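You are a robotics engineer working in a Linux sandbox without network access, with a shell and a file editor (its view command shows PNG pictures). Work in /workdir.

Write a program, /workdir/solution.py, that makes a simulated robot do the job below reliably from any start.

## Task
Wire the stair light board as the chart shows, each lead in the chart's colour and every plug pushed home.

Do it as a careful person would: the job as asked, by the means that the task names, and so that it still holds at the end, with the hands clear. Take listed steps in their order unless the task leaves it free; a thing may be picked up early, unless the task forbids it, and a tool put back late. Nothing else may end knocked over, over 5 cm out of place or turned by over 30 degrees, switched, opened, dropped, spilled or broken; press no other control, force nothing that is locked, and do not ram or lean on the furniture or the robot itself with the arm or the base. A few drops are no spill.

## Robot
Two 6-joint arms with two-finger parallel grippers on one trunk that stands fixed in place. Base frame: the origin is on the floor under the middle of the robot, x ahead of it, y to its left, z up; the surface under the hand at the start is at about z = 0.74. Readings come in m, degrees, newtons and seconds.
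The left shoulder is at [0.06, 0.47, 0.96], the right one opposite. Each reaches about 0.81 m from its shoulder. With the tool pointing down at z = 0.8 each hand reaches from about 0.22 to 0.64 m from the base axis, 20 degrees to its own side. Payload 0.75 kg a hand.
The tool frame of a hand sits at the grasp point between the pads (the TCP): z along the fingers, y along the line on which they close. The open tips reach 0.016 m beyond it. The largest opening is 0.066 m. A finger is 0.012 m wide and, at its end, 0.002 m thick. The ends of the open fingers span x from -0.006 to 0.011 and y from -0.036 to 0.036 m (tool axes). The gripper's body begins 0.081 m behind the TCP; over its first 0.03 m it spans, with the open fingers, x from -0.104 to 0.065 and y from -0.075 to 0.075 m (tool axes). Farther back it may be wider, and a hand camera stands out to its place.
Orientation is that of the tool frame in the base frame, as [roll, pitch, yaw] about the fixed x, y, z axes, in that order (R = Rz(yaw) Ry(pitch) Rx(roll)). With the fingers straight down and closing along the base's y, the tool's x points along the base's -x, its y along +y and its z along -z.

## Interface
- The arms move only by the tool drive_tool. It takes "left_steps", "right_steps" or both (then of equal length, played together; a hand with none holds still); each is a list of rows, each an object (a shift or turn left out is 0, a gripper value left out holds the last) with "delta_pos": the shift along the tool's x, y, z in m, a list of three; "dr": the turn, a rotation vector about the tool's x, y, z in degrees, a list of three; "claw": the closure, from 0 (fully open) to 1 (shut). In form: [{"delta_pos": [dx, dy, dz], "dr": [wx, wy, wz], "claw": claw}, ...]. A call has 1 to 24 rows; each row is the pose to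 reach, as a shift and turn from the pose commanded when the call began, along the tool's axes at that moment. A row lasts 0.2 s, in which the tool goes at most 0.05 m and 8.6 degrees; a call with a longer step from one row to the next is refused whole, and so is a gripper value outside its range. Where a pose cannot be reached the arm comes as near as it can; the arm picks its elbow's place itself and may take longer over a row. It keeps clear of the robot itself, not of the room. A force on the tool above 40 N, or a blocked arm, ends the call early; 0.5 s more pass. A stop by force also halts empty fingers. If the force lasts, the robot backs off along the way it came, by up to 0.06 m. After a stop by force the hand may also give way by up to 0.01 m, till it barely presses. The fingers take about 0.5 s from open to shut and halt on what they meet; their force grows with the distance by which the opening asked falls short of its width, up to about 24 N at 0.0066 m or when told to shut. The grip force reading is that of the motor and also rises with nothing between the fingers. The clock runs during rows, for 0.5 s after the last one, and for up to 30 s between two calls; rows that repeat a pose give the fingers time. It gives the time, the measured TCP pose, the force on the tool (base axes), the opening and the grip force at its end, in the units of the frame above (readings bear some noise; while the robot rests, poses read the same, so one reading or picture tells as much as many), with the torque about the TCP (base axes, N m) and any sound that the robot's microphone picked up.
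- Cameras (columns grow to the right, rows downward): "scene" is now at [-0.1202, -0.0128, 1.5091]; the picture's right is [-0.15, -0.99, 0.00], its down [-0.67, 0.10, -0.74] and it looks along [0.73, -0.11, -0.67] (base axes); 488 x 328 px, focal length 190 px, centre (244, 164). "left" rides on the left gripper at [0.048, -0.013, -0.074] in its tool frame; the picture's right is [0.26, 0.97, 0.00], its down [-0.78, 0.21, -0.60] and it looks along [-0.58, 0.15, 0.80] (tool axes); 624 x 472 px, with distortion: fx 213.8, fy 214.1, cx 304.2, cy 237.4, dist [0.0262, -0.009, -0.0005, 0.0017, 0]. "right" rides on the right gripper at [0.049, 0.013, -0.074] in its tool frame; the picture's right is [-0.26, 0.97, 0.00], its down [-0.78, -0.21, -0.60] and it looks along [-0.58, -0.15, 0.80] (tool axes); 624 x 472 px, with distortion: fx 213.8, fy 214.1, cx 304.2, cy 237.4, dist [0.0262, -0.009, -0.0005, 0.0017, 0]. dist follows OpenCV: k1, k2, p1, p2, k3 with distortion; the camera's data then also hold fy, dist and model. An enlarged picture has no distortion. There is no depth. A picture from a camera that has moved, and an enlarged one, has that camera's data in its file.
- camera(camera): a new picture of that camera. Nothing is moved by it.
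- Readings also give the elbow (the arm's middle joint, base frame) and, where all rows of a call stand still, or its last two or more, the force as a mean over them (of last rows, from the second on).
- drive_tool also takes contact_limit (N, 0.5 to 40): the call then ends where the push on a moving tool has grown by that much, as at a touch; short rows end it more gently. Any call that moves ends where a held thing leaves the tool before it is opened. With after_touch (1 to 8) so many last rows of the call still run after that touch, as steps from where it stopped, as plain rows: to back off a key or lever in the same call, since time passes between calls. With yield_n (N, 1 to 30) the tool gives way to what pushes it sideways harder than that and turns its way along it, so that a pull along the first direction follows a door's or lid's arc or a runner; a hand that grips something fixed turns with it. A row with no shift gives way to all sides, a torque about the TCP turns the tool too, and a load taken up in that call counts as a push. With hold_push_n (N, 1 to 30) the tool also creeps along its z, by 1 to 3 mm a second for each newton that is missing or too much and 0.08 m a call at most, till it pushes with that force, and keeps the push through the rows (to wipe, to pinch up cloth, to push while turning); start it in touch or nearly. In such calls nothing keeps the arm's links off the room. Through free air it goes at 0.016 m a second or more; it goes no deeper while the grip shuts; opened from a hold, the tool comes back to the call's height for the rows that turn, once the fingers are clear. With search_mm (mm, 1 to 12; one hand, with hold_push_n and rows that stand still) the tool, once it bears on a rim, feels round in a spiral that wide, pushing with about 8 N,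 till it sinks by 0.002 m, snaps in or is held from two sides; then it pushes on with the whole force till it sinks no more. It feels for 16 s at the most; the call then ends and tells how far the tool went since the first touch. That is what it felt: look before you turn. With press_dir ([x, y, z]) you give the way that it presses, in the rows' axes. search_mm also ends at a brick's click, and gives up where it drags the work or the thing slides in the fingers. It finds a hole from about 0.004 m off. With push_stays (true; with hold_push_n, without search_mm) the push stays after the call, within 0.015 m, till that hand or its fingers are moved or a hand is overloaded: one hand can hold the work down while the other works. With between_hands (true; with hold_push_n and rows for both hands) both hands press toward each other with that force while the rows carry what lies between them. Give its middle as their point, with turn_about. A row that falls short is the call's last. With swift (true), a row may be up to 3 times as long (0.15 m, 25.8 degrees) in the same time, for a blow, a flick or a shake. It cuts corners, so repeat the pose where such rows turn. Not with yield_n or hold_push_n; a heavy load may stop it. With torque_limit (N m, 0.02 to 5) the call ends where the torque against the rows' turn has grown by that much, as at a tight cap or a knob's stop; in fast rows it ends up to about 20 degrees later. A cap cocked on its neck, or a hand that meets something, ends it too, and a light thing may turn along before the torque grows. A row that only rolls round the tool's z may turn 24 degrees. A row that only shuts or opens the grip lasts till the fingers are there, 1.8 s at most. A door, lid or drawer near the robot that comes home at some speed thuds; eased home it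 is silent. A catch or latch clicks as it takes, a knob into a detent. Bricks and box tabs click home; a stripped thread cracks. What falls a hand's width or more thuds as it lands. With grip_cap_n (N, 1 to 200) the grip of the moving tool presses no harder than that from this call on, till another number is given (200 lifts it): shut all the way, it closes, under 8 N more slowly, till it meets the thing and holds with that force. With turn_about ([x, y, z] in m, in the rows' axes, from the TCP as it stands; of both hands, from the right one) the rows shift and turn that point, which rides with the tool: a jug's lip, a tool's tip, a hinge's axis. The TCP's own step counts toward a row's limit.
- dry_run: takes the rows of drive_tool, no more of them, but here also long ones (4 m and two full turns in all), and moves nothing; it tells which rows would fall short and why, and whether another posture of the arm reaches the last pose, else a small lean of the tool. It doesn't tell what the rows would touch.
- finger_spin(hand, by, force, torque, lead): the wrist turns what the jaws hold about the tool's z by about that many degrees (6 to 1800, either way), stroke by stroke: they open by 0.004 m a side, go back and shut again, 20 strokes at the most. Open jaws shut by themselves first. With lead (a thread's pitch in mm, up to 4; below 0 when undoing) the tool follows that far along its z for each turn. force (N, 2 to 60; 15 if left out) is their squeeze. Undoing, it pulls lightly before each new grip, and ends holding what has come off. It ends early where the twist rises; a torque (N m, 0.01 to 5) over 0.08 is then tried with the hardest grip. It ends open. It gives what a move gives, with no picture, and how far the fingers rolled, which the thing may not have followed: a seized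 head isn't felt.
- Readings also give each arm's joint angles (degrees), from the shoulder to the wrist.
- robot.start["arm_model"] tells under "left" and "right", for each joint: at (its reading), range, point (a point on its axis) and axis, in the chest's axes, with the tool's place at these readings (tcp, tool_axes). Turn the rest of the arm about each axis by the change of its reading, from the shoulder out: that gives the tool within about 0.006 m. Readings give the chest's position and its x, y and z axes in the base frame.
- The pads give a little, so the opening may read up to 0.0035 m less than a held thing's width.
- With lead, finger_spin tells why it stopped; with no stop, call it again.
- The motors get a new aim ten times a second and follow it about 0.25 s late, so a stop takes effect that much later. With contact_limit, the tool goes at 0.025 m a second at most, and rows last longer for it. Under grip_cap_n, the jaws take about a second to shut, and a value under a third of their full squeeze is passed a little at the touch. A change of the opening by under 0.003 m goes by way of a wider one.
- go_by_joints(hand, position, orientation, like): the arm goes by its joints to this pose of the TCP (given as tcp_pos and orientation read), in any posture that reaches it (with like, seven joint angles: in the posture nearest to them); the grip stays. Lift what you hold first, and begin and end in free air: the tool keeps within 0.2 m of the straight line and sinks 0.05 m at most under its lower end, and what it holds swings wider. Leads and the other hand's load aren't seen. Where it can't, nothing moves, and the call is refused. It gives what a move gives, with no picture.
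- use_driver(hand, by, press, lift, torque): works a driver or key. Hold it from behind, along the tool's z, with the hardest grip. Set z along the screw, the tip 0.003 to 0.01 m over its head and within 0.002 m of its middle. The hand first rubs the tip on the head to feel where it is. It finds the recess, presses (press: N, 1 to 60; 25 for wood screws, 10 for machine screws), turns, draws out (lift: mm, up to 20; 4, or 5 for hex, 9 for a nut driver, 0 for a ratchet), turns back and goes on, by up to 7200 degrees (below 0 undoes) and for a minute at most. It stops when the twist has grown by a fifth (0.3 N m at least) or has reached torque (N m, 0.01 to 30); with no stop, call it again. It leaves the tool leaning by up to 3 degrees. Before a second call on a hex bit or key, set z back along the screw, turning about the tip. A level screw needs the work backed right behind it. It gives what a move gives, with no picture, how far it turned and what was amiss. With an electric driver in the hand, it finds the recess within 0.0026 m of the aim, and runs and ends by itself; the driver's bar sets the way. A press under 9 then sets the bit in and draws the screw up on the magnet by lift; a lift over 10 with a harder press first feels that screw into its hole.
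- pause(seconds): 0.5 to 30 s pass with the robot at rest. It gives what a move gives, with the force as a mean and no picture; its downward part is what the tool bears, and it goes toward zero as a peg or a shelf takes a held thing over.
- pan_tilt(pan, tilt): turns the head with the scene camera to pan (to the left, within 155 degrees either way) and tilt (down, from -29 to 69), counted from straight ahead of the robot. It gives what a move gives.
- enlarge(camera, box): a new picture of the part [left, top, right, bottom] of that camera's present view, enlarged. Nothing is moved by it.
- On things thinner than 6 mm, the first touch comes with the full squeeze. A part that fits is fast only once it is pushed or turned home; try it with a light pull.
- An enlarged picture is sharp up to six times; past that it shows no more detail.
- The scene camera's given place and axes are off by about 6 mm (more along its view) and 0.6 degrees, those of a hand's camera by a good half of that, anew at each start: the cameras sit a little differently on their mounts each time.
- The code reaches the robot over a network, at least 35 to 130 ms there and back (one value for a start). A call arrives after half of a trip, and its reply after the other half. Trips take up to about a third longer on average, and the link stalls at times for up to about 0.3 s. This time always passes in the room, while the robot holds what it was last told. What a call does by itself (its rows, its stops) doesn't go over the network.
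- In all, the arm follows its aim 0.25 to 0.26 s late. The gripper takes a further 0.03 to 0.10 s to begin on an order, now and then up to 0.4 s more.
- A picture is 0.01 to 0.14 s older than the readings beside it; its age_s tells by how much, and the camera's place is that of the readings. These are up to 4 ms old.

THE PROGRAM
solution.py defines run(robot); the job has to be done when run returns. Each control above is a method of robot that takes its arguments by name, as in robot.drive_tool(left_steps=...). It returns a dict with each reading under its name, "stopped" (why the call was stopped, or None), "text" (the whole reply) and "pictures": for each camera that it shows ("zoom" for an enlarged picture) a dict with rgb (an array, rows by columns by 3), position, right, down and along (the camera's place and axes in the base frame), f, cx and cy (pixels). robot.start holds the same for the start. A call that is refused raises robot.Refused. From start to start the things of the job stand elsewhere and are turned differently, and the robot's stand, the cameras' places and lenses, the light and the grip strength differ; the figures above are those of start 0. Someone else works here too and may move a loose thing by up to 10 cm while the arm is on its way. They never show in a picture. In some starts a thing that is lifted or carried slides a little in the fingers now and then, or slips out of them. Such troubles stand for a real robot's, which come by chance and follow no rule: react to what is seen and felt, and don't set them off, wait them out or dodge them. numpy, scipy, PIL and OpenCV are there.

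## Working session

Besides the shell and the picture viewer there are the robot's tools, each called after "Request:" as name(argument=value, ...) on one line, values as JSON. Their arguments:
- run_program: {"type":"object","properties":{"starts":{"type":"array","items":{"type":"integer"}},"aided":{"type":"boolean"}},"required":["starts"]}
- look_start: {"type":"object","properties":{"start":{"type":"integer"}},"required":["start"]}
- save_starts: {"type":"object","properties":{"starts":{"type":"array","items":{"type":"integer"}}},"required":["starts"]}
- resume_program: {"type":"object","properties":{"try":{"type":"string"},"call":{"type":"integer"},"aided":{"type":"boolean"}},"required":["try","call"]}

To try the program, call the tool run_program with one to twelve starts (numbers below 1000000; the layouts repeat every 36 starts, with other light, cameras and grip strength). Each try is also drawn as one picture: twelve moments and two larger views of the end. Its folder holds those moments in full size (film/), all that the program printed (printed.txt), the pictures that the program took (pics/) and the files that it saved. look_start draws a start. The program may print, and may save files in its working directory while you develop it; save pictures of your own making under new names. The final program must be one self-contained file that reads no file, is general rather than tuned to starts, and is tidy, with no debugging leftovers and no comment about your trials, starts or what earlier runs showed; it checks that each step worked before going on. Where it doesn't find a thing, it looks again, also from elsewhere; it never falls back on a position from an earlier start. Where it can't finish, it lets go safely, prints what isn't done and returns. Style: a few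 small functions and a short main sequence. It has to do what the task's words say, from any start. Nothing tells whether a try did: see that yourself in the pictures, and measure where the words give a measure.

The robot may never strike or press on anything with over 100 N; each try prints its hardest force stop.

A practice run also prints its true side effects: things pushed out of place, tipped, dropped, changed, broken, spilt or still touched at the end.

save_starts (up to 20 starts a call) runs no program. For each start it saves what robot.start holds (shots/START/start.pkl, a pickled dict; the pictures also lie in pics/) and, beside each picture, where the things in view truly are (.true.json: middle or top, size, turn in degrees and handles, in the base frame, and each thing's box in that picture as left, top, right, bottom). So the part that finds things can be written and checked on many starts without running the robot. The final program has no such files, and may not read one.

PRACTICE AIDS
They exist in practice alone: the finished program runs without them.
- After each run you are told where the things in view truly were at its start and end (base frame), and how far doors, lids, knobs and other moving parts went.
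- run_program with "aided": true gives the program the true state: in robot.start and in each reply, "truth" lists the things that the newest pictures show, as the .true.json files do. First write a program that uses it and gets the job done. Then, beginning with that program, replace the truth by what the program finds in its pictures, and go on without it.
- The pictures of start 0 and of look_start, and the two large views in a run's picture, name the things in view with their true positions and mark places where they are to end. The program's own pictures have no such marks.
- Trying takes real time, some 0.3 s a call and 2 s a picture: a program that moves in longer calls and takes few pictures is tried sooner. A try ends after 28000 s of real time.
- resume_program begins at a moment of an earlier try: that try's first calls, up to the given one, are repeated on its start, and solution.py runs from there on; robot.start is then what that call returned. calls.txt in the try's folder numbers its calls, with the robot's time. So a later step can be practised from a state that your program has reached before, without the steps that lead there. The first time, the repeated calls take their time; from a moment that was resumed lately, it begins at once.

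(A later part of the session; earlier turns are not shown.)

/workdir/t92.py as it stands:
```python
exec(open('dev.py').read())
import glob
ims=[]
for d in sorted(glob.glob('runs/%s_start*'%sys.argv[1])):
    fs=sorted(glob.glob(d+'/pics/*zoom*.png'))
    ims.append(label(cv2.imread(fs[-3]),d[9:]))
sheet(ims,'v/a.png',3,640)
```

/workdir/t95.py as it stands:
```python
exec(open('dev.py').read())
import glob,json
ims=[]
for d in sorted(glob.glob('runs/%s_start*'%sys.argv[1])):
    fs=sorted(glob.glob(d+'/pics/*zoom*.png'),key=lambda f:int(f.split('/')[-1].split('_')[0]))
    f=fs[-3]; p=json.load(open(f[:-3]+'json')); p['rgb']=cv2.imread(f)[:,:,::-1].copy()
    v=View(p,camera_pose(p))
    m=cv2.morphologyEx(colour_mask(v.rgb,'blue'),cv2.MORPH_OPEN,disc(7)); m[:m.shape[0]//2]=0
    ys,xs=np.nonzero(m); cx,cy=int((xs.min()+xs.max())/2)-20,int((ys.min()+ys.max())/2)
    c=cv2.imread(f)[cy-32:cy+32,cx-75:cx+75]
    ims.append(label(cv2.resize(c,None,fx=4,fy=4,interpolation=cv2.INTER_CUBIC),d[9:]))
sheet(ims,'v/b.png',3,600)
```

View /workdir/v/a.png

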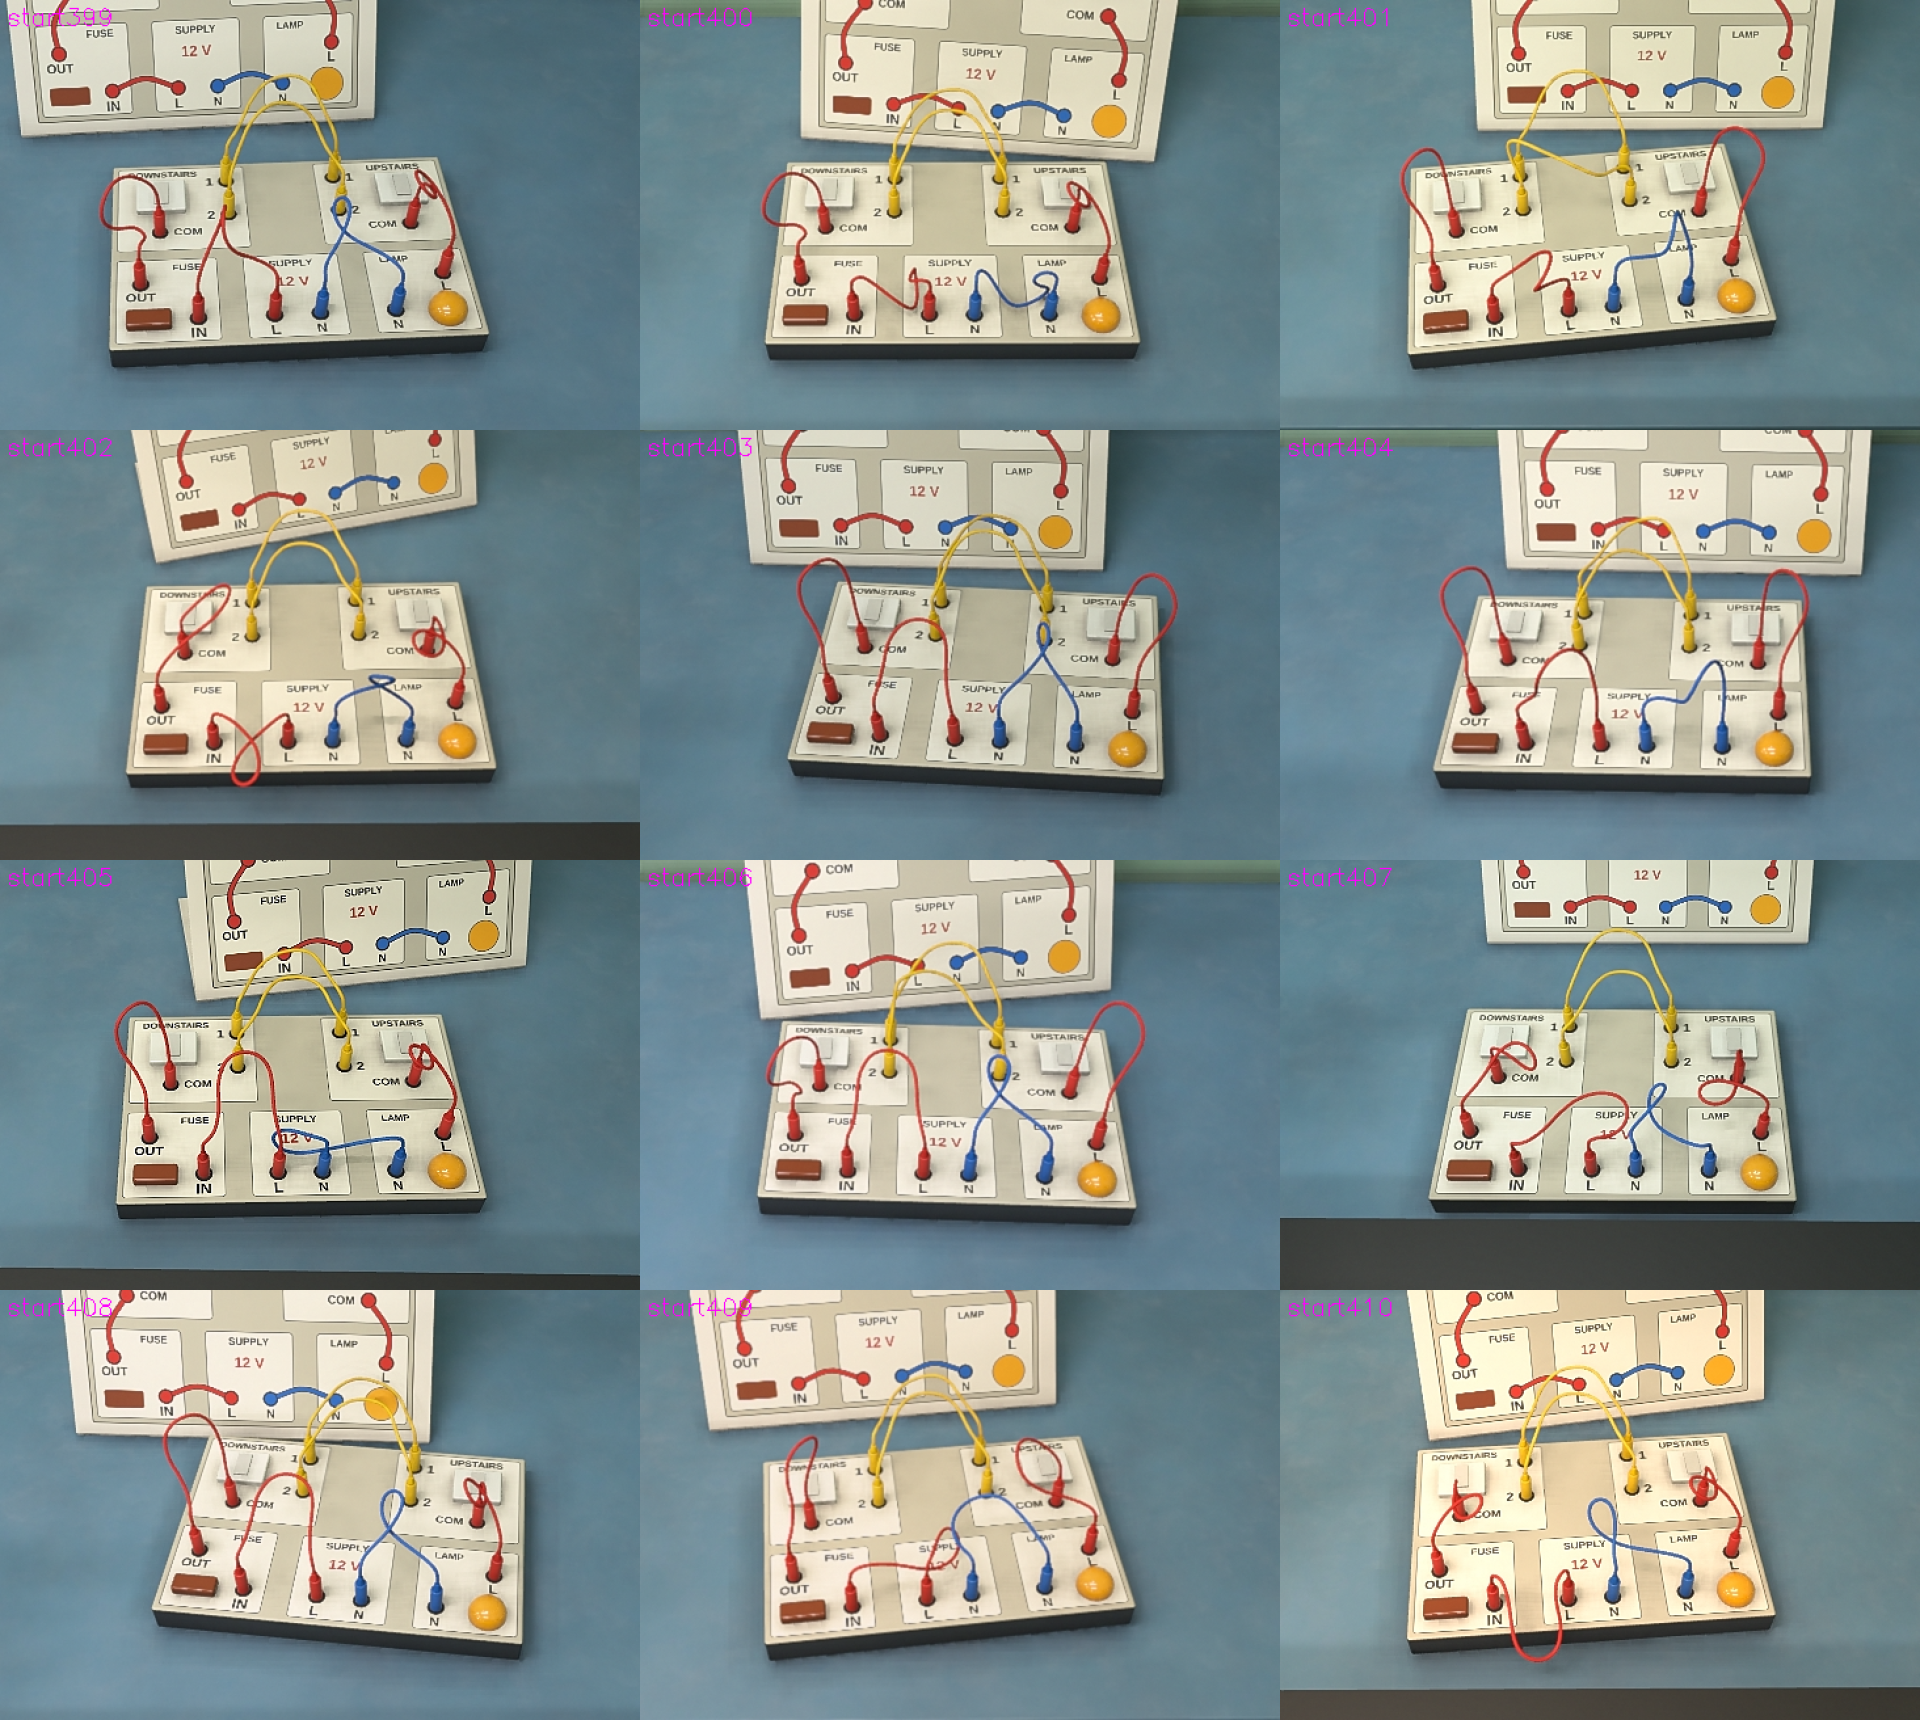

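View /workdir/v/b.png

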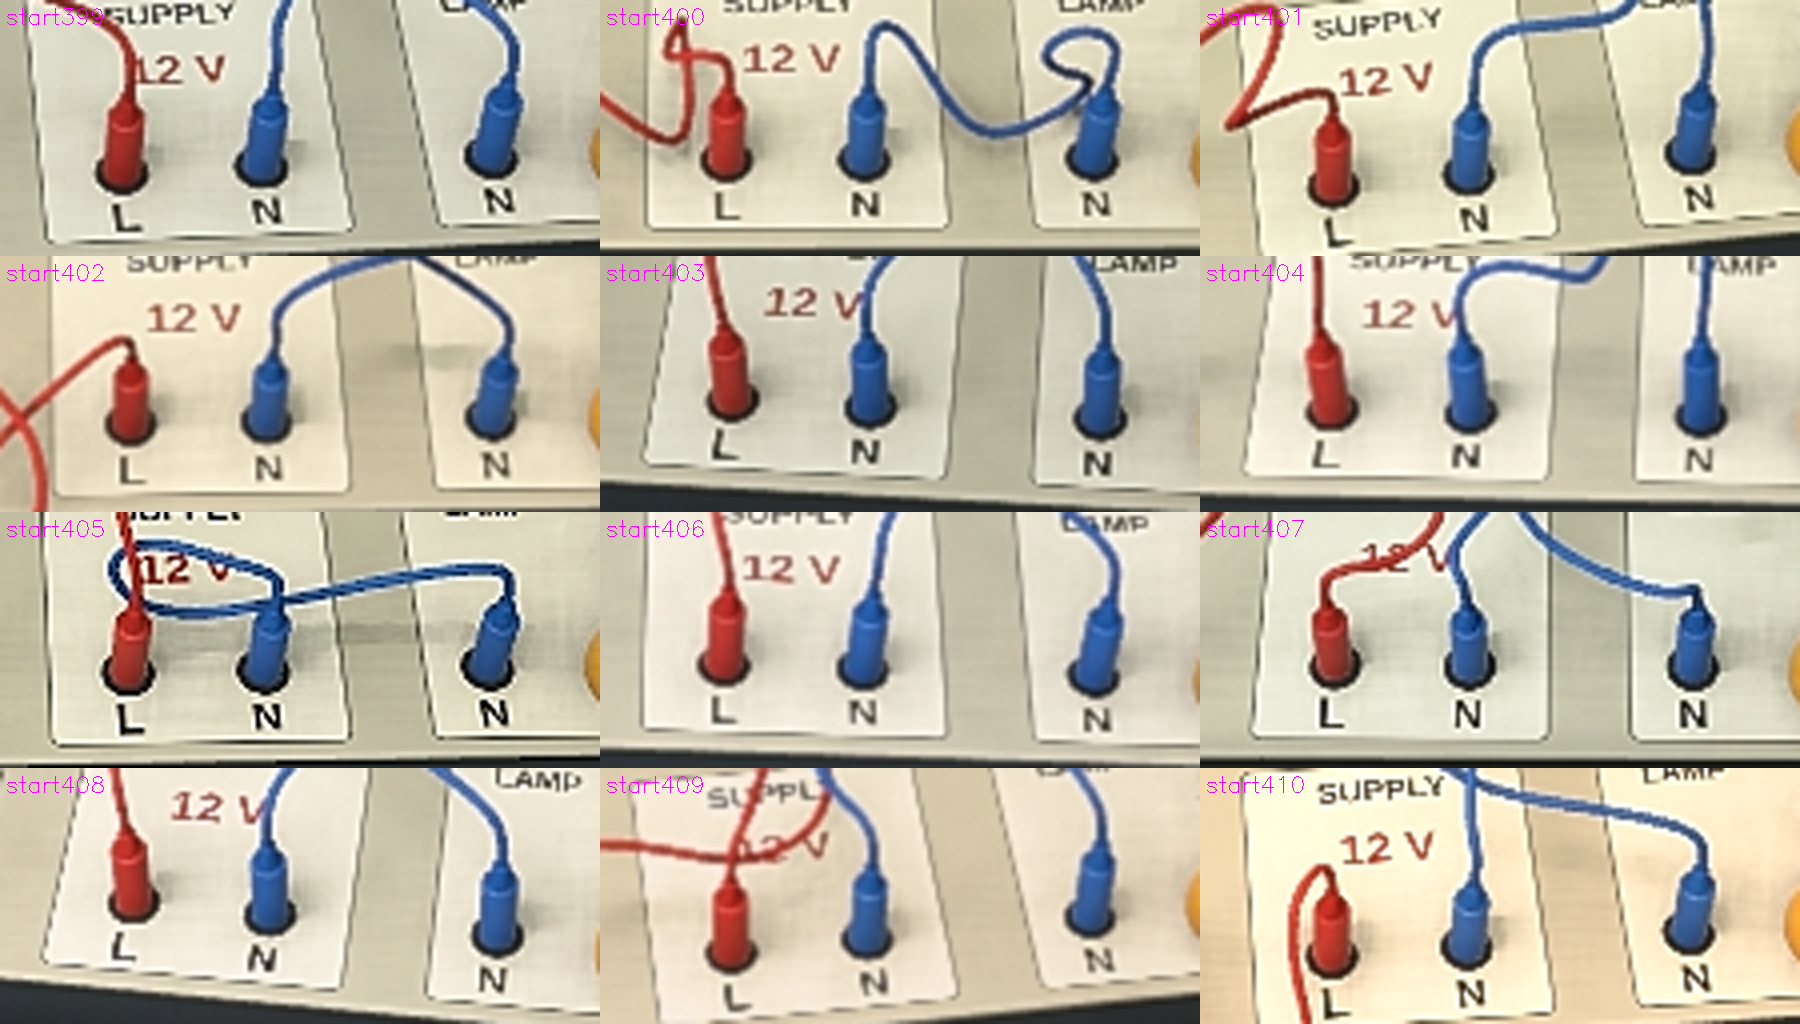

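Request:
run_program(starts=[411,412,413,414,415,416,417,418,419,420,421,422])

```text
start 411: the program ran to its end; ended at 722 s after 569 calls; force stops 0; side effects: none; picture: runs/048_start411/film.png
truly, at the start (base frame, m): red lead middle [0.338, 0.311, 0.743]; red plug middle [0.262, 0.346, 0.746], turned -100.0 degrees; red plug middle [0.254, 0.305, 0.746], turned -100.0 degrees; red lead middle [0.329, -0.251, 0.743]; red plug middle [0.259, -0.209, 0.746], turned -110.0 degrees; red plug middle [0.244, -0.248, 0.746], turned -110.0 degrees; yellow lead middle [0.529, 0.419, 0.743]; yellow plug middle [0.447, 0.404, 0.746], turned -64.0 degrees; yellow plug middle [0.465, 0.367, 0.746], turned -64.0 degrees; yellow lead middle [0.416, -0.167, 0.743]; yellow plug middle [0.333, -0.166, 0.746], turned -76.0 degrees; yellow plug middle [0.343, -0.207, 0.746], turned -76.0 degrees; red lead middle [0.584, 0.484, 0.743]; red plug middle [0.501, 0.491, 0.746], turned -80.0 degrees; red plug middle [0.508, 0.45, 0.746], turned -80.0 degrees; blue lead middle [0.402, -0.314, 0.743]
truly, at the end (base frame, m): red lead middle [0.303, 0.109, 0.823]; red plug middle [0.297, 0.107, 0.788], turned -151.0 degrees; red plug middle [0.304, 0.179, 0.789], turned -83.0 degrees; red lead middle [0.346, -0.048, 0.855]; red plug middle [0.322, -0.069, 0.789], turned -157.0 degrees; red plug middle [0.391, -0.055, 0.789], turned -50.0 degrees; yellow lead middle [0.46, 0.07, 0.843]; yellow plug middle [0.432, 0.129, 0.789], turned -123.0 degrees; yellow plug middle [0.42, 0.014, 0.789], turned 3.0 degrees; yellow lead middle [0.508, 0.063, 0.834]; yellow plug middle [0.48, 0.124, 0.789], turned -157.0 degrees; yellow plug middle [0.468, 0.009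, 0.789], turned -22.0 degrees; red lead middle [0.398, 0.228, 0.864]; red plug middle [0.353, 0.23, 0.788], turned -105.0 degrees; red plug middle [0.417, 0.203, 0.788], turned -14.0 degrees; blue lead middle [0.261, 0.028, 0.832]
All the leads are plugged home.

start 412: the program ran to its end; ended at 767 s after 614 calls; force stops 0; side effects: none; picture: runs/048_start412/film.png
truly, at the start (base frame, m): red lead middle [0.416, 0.196, 0.743]; red plug middle [0.332, 0.198, 0.746], turned -78.0 degrees; red plug middle [0.341, 0.158, 0.746], turned -77.0 degrees; red lead middle [0.336, -0.34, 0.743]; red plug middle [0.253, -0.354, 0.746], turned -66.0 degrees; red plug middle [0.271, -0.393, 0.746], turned -66.0 degrees; yellow lead middle [0.486, 0.242, 0.743]; yellow plug middle [0.407, 0.271, 0.746], turned -96.0 degrees; yellow plug middle [0.403, 0.23, 0.746], turned -94.0 degrees; yellow lead middle [0.408, -0.327, 0.743]; yellow plug middle [0.33, -0.295, 0.746], turned -98.0 degrees; yellow plug middle [0.326, -0.338, 0.746], turned -97.0 degrees; red lead middle [0.455, 0.343, 0.743]; red plug middle [0.374, 0.365, 0.746], turned -91.0 degrees; red plug middle [0.374, 0.323, 0.746], turned -91.0 degrees; blue lead middle [0.401, -0.497, 0.743]
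truly, at the end (base frame, m): red lead middle [0.312, 0.046, 0.847]; red plug middle [0.337, 0.071, 0.789], turned -157.0 degrees; red plug middle [0.269, 0.087, 0.789], turned -172.0 degrees; red lead middle [0.315, -0.173, 0.85]; red plug middle [0.352, -0.188, 0.789], turned -33.0 degrees; red plug middle [0.287, -0.212, 0.789], turned 32.0 degrees; yellow lead middle [0.445, -0.055, 0.848]; yellow plug middle [0.411, 0.003, 0.789], turned -146.0 degrees; yellow plug middle [0.418, -0.113, 0.789], turned -14.0 degrees; yellow lead middle [0.401, -0.054, 0.83]; yellow plug middle [0.363, 0.001, 0.789], turned -176.0 degrees; yellow plug middle [0.37, -0.115, 0.789], turned -27.0 degrees; red lead middle [0.247, -0.001, 0.836]; red plug middle [0.234, -0.043, 0.789], turned 166.0 degrees; red plug middle [0.229, 0.03, 0.789], turned 163.0 degrees; blue lead middle [0.238, -0.126, 0.857]
All the leads are plugged home.

start 413: the program ran to its end; ended at 769 s after 596 calls; force stops 0; side effects: none; picture: runs/048_start413/film.png
truly, at the start (base frame, m): red lead middle [0.55, 0.314, 0.743]; red plug middle [0.475, 0.351, 0.746], turned -101.0 degrees; red plug middle [0.466, 0.31, 0.746], turned -101.0 degrees; red lead middle [0.676, -0.248, 0.743]; red plug middle [0.598, -0.216, 0.746], turned -98.0 degrees; red plug middle [0.593, -0.257, 0.746], turned -98.0 degrees; yellow lead middle [0.645, 0.396, 0.743]; yellow plug middle [0.566, 0.424, 0.746], turned -94.0 degrees; yellow plug middle [0.563, 0.382, 0.746], turned -94.0 degrees; yellow lead middle [0.538, -0.19, 0.743]; yellow plug middle [0.458, -0.17, 0.746], turned -90.0 degrees; yellow plug middle [0.458, -0.212, 0.746], turned -90.0 degrees; red lead middle [0.48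, 0.444, 0.743]; red plug middle [0.416, 0.497, 0.746], turned -115.0 degrees; red plug middle [0.398, 0.459, 0.746], turned -115.0 degrees; blue lead middle [0.51, -0.348, 0.743]
truly, at the end (base frame, m): red lead middle [0.55, 0.221, 0.815]; red plug middle [0.559, 0.218, 0.789], turned -141.0 degrees; red plug middle [0.494, 0.241, 0.789], turned 72.0 degrees; red lead middle [0.522, -0.062, 0.863]; red plug middle [0.545, -0.042, 0.789], turned -172.0 degrees; red plug middle [0.476, -0.058, 0.789], turned -51.0 degrees; yellow lead middle [0.653, 0.079, 0.846]; yellow plug middle [0.625, 0.142, 0.789], turned -143.0 degrees; yellow plug middle [0.619, 0.026, 0.789], turned -74.0 degrees; yellow lead middle [0.607, 0.086, 0.844]; yellow plug middle [0.577, 0.144, 0.789], turned -148.0 degrees; yellow plug middle [0.571, 0.029, 0.789], turned -40.0 degrees; red lead middle [0.437, 0.143, 0.864]; red plug middle [0.443, 0.116, 0.789], turned 122.0 degrees; red plug middle [0.447, 0.189, 0.789], turned -151.0 degrees; blue lead middle [0.473, 0.048, 0.843]
All the leads are plugged home.

start 414: the program ran to its end; ended at 769 s after 589 calls; force stops 0; side effects: none; picture: runs/048_start414/film.png
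truly, at the start (base frame, m): red lead middle [0.345, 0.357, 0.743]; red plug middle [0.261, 0.339, 0.746], turned -57.0 degrees; red plug middle [0.284, 0.304, 0.746], turned -57.0 degrees; red lead middle [0.401, -0.255, 0.743]; red plug middle [0.32, -0.235, 0.746], turned -89.0 degrees; red plug middle [0.32, -0.277, 0.746], turned -89.0 degrees; yellow lead middle [0.464, 0.436, 0.743]; yellow plug middle [0.38, 0.433, 0.746], turned -73.0 degrees; yellow plug middle [0.392, 0.393, 0.746], turned -73.0 degrees; yellow lead middle [0.525, -0.13, 0.743]; yellow plug middle [0.444, -0.147, 0.746], turned -63.0 degrees; yellow plug middle [0.462, -0.185, 0.746], turned -63.0 degrees; red lead middle [0.323, 0.463, 0.743]; red plug middle [0.239, 0.47, 0.746], turned -80.0 degrees; red plug middle [0.246, 0.428, 0.746], turned -80.0 degrees; blue lead middle [0.408, -0.41, 0.743]
truly, at the end (base frame, m): red lead middle [0.312, 0.101, 0.831]; red plug middle [0.289, 0.165, 0.789], turned -180.0 degrees; red plug middle [0.289, 0.092, 0.789], turned -168.0 degrees; red lead middle [0.378, -0.08, 0.864]; red plug middle [0.399, -0.06, 0.789], turned -149.0 degrees; red plug middle [0.332, -0.08, 0.789], turned -59.0 degrees; yellow lead middle [0.454, 0.069, 0.842]; yellow plug middle [0.421, 0.129, 0.789], turned -149.0 degrees; yellow plug middle [0.421, 0.012, 0.789], turned -1.0 degrees; yellow lead middle [0.501, 0.071, 0.845]; yellow plug middle [0.469, 0.128, 0.789], turned -171.0 degrees; yellow plug middle [0.469, 0.012, 0.789], turned -36.0 degrees; red lead middle [0.369, 0.191, 0.857]; red plug middle [0.332, 0.22, 0.789], turned 175.0 degrees; red plug middle [0.398, 0.2, 0.789], turned -137.0 degrees; blue lead middle [0.26, 0.012, 0.834]
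All the leads are plugged home.

start 415: the program ran to its end; ended at 793 s after 654 calls; force stops 0; side effects: none; picture: runs/048_start415/film.png
truly, at the start (base frame, m): red lead middle [0.335, 0.311, 0.743]; red plug middle [0.26, 0.349, 0.746], turned -102.0 degrees; red plug middle [0.251, 0.308, 0.746], turned -102.0 degrees; red lead middle [0.376, -0.23, 0.743]; red plug middle [0.292, -0.219, 0.746], turned -83.0 degrees; red plug middle [0.298, -0.26, 0.746], turned -83.0 degrees; yellow lead middle [0.334, 0.47, 0.743]; yellow plug middle [0.254, 0.447, 0.746], turned -59.0 degrees; yellow plug middle [0.275, 0.411, 0.746], turned -60.0 degrees; yellow lead middle [0.485, -0.153, 0.743]; yellow plug middle [0.407, -0.124, 0.746], turned -95.0 degrees; yellow plug middle [0.403, -0.166, 0.746], turned -95.0 degrees; red lead middle [0.501, 0.53, 0.743]; red plug middle [0.419, 0.512, 0.746], turned -63.0 degrees; red plug middle [0.438, 0.475, 0.746], turned -63.0 degrees; blue plug middle [0.48, -0.342, 0.746], turned -116.0 degrees
truly, at the end (base frame, m): red lead middle [0.259, 0.149, 0.858]; red plug middle [0.266, 0.112, 0.789], turned -166.0 degrees; red plug middle [0.263, 0.184, 0.789], turned -55.0 degrees; red lead middle [0.335, -0.026, 0.85]; red plug middle [0.315, -0.058, 0.789], turned -153.0 degrees; red plug middle [0.381, -0.036, 0.789], turned -32.0 degrees; yellow lead middle [0.398, 0.088, 0.861]; yellow plug middle [0.401, 0.037, 0.789], turned 141.0 degrees; yellow plug middle [0.396, 0.152, 0.789], turned -157.0 degrees; yellow lead middle [0.481, 0.097, 0.832]; yellow plug middle [0.444, 0.154, 0.789], turned -156.0 degrees; yellow plug middle [0.449, 0.038, 0.789], turned -14.0 degrees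; red lead middle [0.326, 0.21, 0.848]; red plug middle [0.372, 0.224, 0.789], turned -119.0 degrees; red plug middle [0.304, 0.241, 0.788], turned -34.0 degrees; blue lead middle [0.281, 0.059, 0.842]
All the leads are plugged home.

start 416: the program ran to its end; ended at 830 s after 700 calls; force stops 1, the hardest at 40 N; side effects: none; picture: runs/048_start416/film.png
truly, at the start (base frame, m): red lead middle [0.374, 0.296, 0.743]; red plug middle [0.29, 0.3, 0.746], turned -78.0 degrees; red plug middle [0.299, 0.259, 0.746], turned -78.0 degrees; red lead middle [0.356, -0.18, 0.743]; red plug middle [0.273, -0.195, 0.746], turned -65.0 degrees; red plug middle [0.291, -0.233, 0.746], turned -65.0 degrees; yellow lead middle [0.457, 0.351, 0.743]; yellow plug middle [0.379, 0.38, 0.746], turned -96.0 degrees; yellow plug middle [0.374, 0.339, 0.746], turned -96.0 degrees; yellow lead middle [0.532, -0.208, 0.743]; yellow plug middle [0.454, -0.178, 0.746], turned -96.0 degrees; yellow plug middle [0.45, -0.22, 0.746], turned -96.0 degrees; red lead middle [0.458, 0.43, 0.743]; red plug middle [0.389, 0.478, 0.746], turned -110.0 degrees; red plug middle [0.375, 0.438, 0.746], turned -110.0 degrees; blue lead middle [0.423, -0.383, 0.743]
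truly, at the end (base frame, m): red lead middle [0.241, 0.111, 0.844]; red plug middle [0.239, 0.058, 0.789], turned -167.0 degrees; red plug middle [0.238, 0.131, 0.789], turned -23.0 degrees; red lead middle [0.323, -0.066, 0.844]; red plug middle [0.285, -0.113, 0.789], turned 5.0 degrees; red plug middle [0.352, -0.092, 0.789], turned -29.0 degrees; yellow lead middle [0.453, 0.04, 0.84]; yellow plug middle [0.418, 0.097, 0.789], turned -144.0 degrees; yellow plug middle [0.42, -0.019, 0.789], turned 6.0 degrees; yellow lead middle [0.402, 0.04, 0.847]; yellow plug middle [0.37, 0.096, 0.789], turned -178.0 degrees; yellow plug middle [0.372, -0.02, 0.788], turned -30.0 degrees; red lead middle [0.31, 0.152, 0.842]; red plug middle [0.279, 0.186, 0.789], turned 91.0 degrees; red plug middle [0.346, 0.168, 0.789], turned -128.0 degrees; blue lead middle [0.235, -0.044, 0.838]
All the leads are plugged home.

start 417: the program ran to its end; ended at 747 s after 595 calls; force stops 0; side effects: none; picture: runs/048_start417/film.png
truly, at the start (base frame, m): red lead middle [0.627, 0.099, 0.743]; red plug middle [0.562, 0.152, 0.746], turned -115.0 degrees; red plug middle [0.544, 0.114, 0.746], turned -115.0 degrees; red lead middle [0.519, -0.419, 0.743]; red plug middle [0.435, -0.418, 0.746], turned -76.0 degrees; red plug middle [0.445, -0.459, 0.746], turned -76.0 degrees; yellow lead middle [0.415, 0.141, 0.743]; yellow plug middle [0.35, 0.192, 0.746], turned -113.0 degrees; yellow plug middle [0.333, 0.154, 0.746], turned -113.0 degrees; yellow lead middle [0.423, -0.351, 0.743]; yellow plug middle [0.343, -0.326, 0.746], turned -92.0 degrees; yellow plug middle [0.341, -0.368, 0.746], turned -92.0 degrees; red lead middle [0.427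, 0.281, 0.743]; red plug middle [0.357, 0.326, 0.746], turned -108.0 degrees; red plug middle [0.344, 0.286, 0.746], turned -108.0 degrees; blue lead middle [0.642, -0.503, 0.743]
truly, at the end (base frame, m): red lead middle [0.477, 0.031, 0.865]; red plug middle [0.433, 0.032, 0.789], turned -115.0 degrees; red plug middle [0.501, 0.015, 0.789], turned -10.0 degrees; red lead middle [0.508, -0.239, 0.819]; red plug middle [0.513, -0.244, 0.789], turned -40.0 degrees; red plug middle [0.447, -0.268, 0.789], turned 36.0 degrees; yellow lead middle [0.563, -0.113, 0.839]; yellow plug middle [0.526, -0.056, 0.789], turned -143.0 degrees; yellow plug middle [0.532, -0.171, 0.789], turned -33.0 degrees; yellow lead middle [0.608, -0.108, 0.847]; yellow plug middle [0.574, -0.053, 0.789], turned -109.0 degrees; yellow plug middle [0.58, -0.169, 0.789], turned -38.0 degrees; red lead middle [0.429, -0.062, 0.846]; red plug middle [0.393, -0.025, 0.789], turned -154.0 degrees; red plug middle [0.396, -0.098, 0.788], turned -41.0 degrees; blue lead middle [0.403, -0.171, 0.865]
All the leads are plugged home.

start 418: the program ran to its end; ended at 745 s after 597 calls; force stops 0; side effects: none; picture: runs/048_start418/film.png
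truly, at the start (base frame, m): red lead middle [0.478, 0.184, 0.743]; red plug middle [0.393, 0.194, 0.746], turned -77.0 degrees; red plug middle [0.403, 0.153, 0.746], turned -77.0 degrees; red lead middle [0.378, -0.349, 0.746]; red plug middle [0.292, -0.344, 0.746], turned -66.0 degrees; red plug middle [0.308, -0.383, 0.746], turned -66.0 degrees; yellow lead middle [0.577, 0.24, 0.743]; yellow plug middle [0.495, 0.256, 0.746], turned -86.0 degrees; yellow plug middle [0.497, 0.214, 0.746], turned -86.0 degrees; yellow plug middle [0.422, -0.329, 0.746], turned -107.0 degrees; yellow plug middle [0.41, -0.369, 0.746], turned -107.0 degrees; red lead middle [0.429, 0.287, 0.743]; red plug middle [0.345, 0.282, 0.746], turned -73.0 degrees; red plug middle [0.357, 0.242, 0.746], turned -73.0 degrees; wiring board middle [0.385, -0.061, 0.767], turned -93.0 degrees
truly, at the end (base frame, m): red lead middle [0.394, 0.081, 0.865]; red plug middle [0.347, 0.09, 0.788], turned -119.0 degrees; red plug middle [0.413, 0.068, 0.789], turned -9.0 degrees; red lead middle [0.382, -0.212, 0.86]; red plug middle [0.401, -0.192, 0.788], turned -42.0 degrees; red plug middle [0.333, -0.21, 0.789], turned -22.0 degrees; yellow lead middle [0.507, -0.066, 0.85]; yellow plug middle [0.479, -0.007, 0.789], turned -137.0 degrees; yellow plug middle [0.474, -0.123, 0.789], turned -7.0 degrees; yellow lead middle [0.454, -0.062, 0.855]; yellow plug middle [0.432, -0.005, 0.789], turned -149.0 degrees; yellow plug middle [0.426, -0.121, 0.789], turned -44.0 degrees; red lead middle [0.32, -0.011, 0.851]; red plug middle [0.298, -0.035, 0.789], turned -145.0 degrees; red plug middle [0.301, 0.037, 0.789], turned -96.0 degrees; blue lead middle [0.29, -0.099, 0.856]
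All the leads are plugged home.

start 419: the program ran to its end; ended at 791 s after 609 calls; force stops 0; side effects: none; picture: runs/048_start419/film.png
truly, at the start (base frame, m): red lead middle [0.533, 0.243, 0.743]; red plug middle [0.461, 0.285, 0.746], turned -105.0 degrees; red plug middle [0.45, 0.244, 0.746], turned -105.0 degrees; red lead middle [0.587, -0.291, 0.743]; red plug middle [0.527, -0.284, 0.746], turned -77.0 degrees; red plug middle [0.536, -0.325, 0.746], turned -78.0 degrees; yellow lead middle [0.368, 0.277, 0.743]; yellow plug middle [0.291, 0.286, 0.746], turned -91.0 degrees; yellow plug middle [0.29, 0.244, 0.746], turned -91.0 degrees; yellow lead middle [0.439, -0.274, 0.743]; yellow plug middle [0.379, -0.216, 0.746], turned -119.0 degrees; yellow plug middle [0.358, -0.252, 0.746], turned -119.0 degrees; red lead middle [0.457, 0.306, 0.743]; red plug middle [0.391, 0.332, 0.746], turned -117.0 degrees; red plug middle [0.372, 0.295, 0.746], turned -117.0 degrees; blue lead middle [0.476, -0.368, 0.743]
truly, at the end (base frame, m): red lead middle [0.387, 0.131, 0.846]; red plug middle [0.414, 0.154, 0.789], turned -138.0 degrees; red plug middle [0.349, 0.179, 0.788], turned -141.0 degrees; red lead middle [0.381, -0.118, 0.826]; red plug middle [0.323, -0.12, 0.789], turned 177.0 degrees; red plug middle [0.392, -0.106, 0.789], turned -33.0 degrees; yellow lead middle [0.46, 0.023, 0.83]; yellow plug middle [0.43, 0.08, 0.788], turned -147.0 degrees; yellow plug middle [0.42, -0.036, 0.789], turned -2.0 degrees; yellow lead middle [0.505, 0.015, 0.844]; yellow plug middle [0.478, 0.076, 0.789], turned -159.0 degrees; yellow plug middle [0.467, -0.04, 0.789], turned -52.0 degrees; red lead middle [0.267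, 0.099, 0.834]; red plug middle [0.295, 0.055, 0.789], turned -139.0 degrees; red plug middle [0.302, 0.128, 0.789], turned -15.0 degrees; blue lead middle [0.259, -0.026, 0.829]
All the leads are plugged home.

start 420: the program ran to its end; ended at 809 s after 643 calls; force stops 0; side effects: none; picture: runs/048_start420/film.png
truly, at the start (base frame, m): red lead middle [0.625, 0.165, 0.743]; red plug middle [0.558, 0.189, 0.746], turned -98.0 degrees; red plug middle [0.552, 0.148, 0.746], turned -98.0 degrees; red lead middle [0.584, -0.406, 0.743]; red plug middle [0.509, -0.368, 0.746], turned -103.0 degrees; red plug middle [0.5, -0.408, 0.746], turned -103.0 degrees; yellow lead middle [0.464, 0.216, 0.743]; yellow plug middle [0.385, 0.243, 0.746], turned -94.0 degrees; yellow plug middle [0.382, 0.201, 0.746], turned -94.0 degrees; yellow lead middle [0.5, -0.319, 0.743]; yellow plug middle [0.417, -0.31, 0.746], turned -82.0 degrees; yellow plug middle [0.423, -0.351, 0.746], turned -82.0 degrees; red lead middle [0.596, 0.392, 0.743]; red plug middle [0.519, 0.358, 0.746], turned -81.0 degrees; blue lead middle [0.626, -0.53, 0.743]; wiring board middle [0.487, -0.081, 0.767], turned -90.0 degrees
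truly, at the end (base frame, m): red lead middle [0.487, 0.045, 0.854]; red plug middle [0.51, 0.049, 0.789], turned -139.0 degrees; red plug middle [0.443, 0.07, 0.789], turned -129.0 degrees; red lead middle [0.487, -0.233, 0.864]; red plug middle [0.509, -0.211, 0.789], turned -173.0 degrees; red plug middle [0.441, -0.23, 0.789], turned -81.0 degrees; yellow lead middle [0.565, -0.081, 0.841]; yellow plug middle [0.531, -0.023, 0.789], turned -142.0 degrees; yellow plug middle [0.531, -0.139, 0.789], turned -30.0 degrees; yellow lead middle [0.612, -0.078, 0.843]; yellow plug middle [0.579, -0.023, 0.789], turned -108.0 degrees; yellow plug middle [0.579, -0.139, 0.789], turned -55.0 degrees; red lead middle [0.437, -0.024, 0.841]; red plug middle [0.399, 0.015, 0.789], turned -151.0 degrees; red plug middle [0.399, -0.058, 0.789], turned -18.0 degrees; blue lead middle [0.423, -0.131, 0.851]
All the leads are plugged home.

start 421: the program ran to its end; ended at 728 s after 579 calls; force stops 0; side effects: none; picture: runs/048_start421/film.png
truly, at the start (base frame, m): red lead middle [0.446, 0.191, 0.744]; red plug middle [0.364, 0.197, 0.746], turned -81.0 degrees; red plug middle [0.368, 0.155, 0.746], turned -78.0 degrees; red lead middle [0.416, -0.395, 0.743]; red plug middle [0.335, -0.375, 0.746], turned -90.0 degrees; red plug middle [0.335, -0.417, 0.746], turned -90.0 degrees; yellow lead middle [0.434, 0.241, 0.743]; yellow plug middle [0.357, 0.275, 0.746], turned -99.0 degrees; yellow plug middle [0.351, 0.233, 0.746], turned -98.0 degrees; yellow lead middle [0.579, -0.301, 0.743]; yellow plug middle [0.494, -0.301, 0.746], turned -68.0 degrees; yellow plug middle [0.509, -0.34, 0.746], turned -68.0 degrees; red lead middle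 [0.564, 0.307, 0.743]; red plug middle [0.482, 0.323, 0.746], turned -116.0 degrees; blue lead middle [0.49, -0.499, 0.743]; blue plug middle [0.411, -0.474, 0.746], turned -93.0 degrees
truly, at the end (base frame, m): red lead middle [0.373, -0.017, 0.85]; red plug middle [0.338, 0.021, 0.789], turned -155.0 degrees; red plug middle [0.341, -0.052, 0.789], turned -9.0 degrees; red lead middle [0.437, -0.218, 0.865]; red plug middle [0.459, -0.199, 0.789], turned -168.0 degrees; red plug middle [0.393, -0.222, 0.789], turned -78.0 degrees; yellow lead middle [0.556, -0.064, 0.838]; yellow plug middle [0.519, -0.007, 0.789], turned -159.0 degrees; yellow plug middle [0.525, -0.123, 0.789], turned -29.0 degrees; yellow lead middle [0.49, -0.061, 0.857]; yellow plug middle [0.477, -0.126, 0.789], turned -56.0 degrees; yellow plug middle [0.471, -0.01, 0.789], turned 28.0 degrees; red lead middle [0.413, 0.043, 0.858]; red plug middle [0.446, 0.061, 0.789], turned 169.0 degrees; red plug middle [0.377, 0.078, 0.789], turned -136.0 degrees; blue lead middle [0.377, -0.115, 0.845]
All the leads are plugged home.

start 422: the program ran to its end; ended at 783 s after 598 calls; force stops 0; side effects: none; picture: runs/048_start422/film.png
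truly, at the start (base frame, m): red lead middle [0.494, 0.196, 0.743]; red plug middle [0.424, 0.241, 0.746], turned -108.0 degrees; red plug middle [0.411, 0.201, 0.746], turned -108.0 degrees; red lead middle [0.427, -0.286, 0.748]; red plug middle [0.343, -0.271, 0.746], turned -65.0 degrees; red plug middle [0.361, -0.309, 0.746], turned -65.0 degrees; yellow lead middle [0.419, 0.325, 0.743]; yellow plug middle [0.336, 0.328, 0.746], turned -77.0 degrees; yellow plug middle [0.345, 0.287, 0.746], turned -77.0 degrees; yellow lead middle [0.517, -0.32, 0.743]; yellow plug middle [0.451, -0.269, 0.746], turned -113.0 degrees; yellow plug middle [0.435, -0.308, 0.746], turned -113.0 degrees; red lead middle [0.567, 0.437, 0.743]; red plug middle [0.484, 0.447, 0.746], turned -82.0 degrees; red plug middle [0.49, 0.406, 0.746], turned -82.0 degrees; blue lead middle [0.462, -0.377, 0.743]
truly, at the end (base frame, m): red lead middle [0.48, 0.131, 0.864]; red plug middle [0.43, 0.137, 0.789], turned -107.0 degrees; red plug middle [0.497, 0.117, 0.789], turned -29.0 degrees; red lead middle [0.464, -0.134, 0.813]; red plug middle [0.498, -0.143, 0.789], turned -100.0 degrees; red plug middle [0.431, -0.163, 0.788], turned -55.0 degrees; yellow lead middle [0.552, -0.014, 0.844]; yellow plug middle [0.519, 0.045, 0.789], turned -136.0 degrees; yellow plug middle [0.519, -0.071, 0.789], turned -26.0 degrees; yellow lead middle [0.591, -0.008, 0.827]; yellow plug middle [0.567, -0.07, 0.789], turned -45.0 degrees; yellow plug middle [0.567, 0.045, 0.789], turned -18.0 degrees; red lead middle [0.422, 0.044, 0.849]; red plug middle [0.387, 0.082, 0.789], turned -129.0 degrees; red plug middle [0.387, 0.009, 0.789], turned -27.0 degrees; blue lead middle [0.423, -0.057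, 0.84]
All the leads are plugged home.
```

```bash
cd /workdir && cmp solution.py old/final_045.py && echo same && python3 t92.py 048; python3 t95.py 048; ls -la v/a.png v/b.png
```

```text
same
-rw-r--r-- 1 agent agent 4122456 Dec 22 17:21 v/a.png
-rw-r--r-- 1 agent agent 2333212 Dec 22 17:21 v/b.png
```

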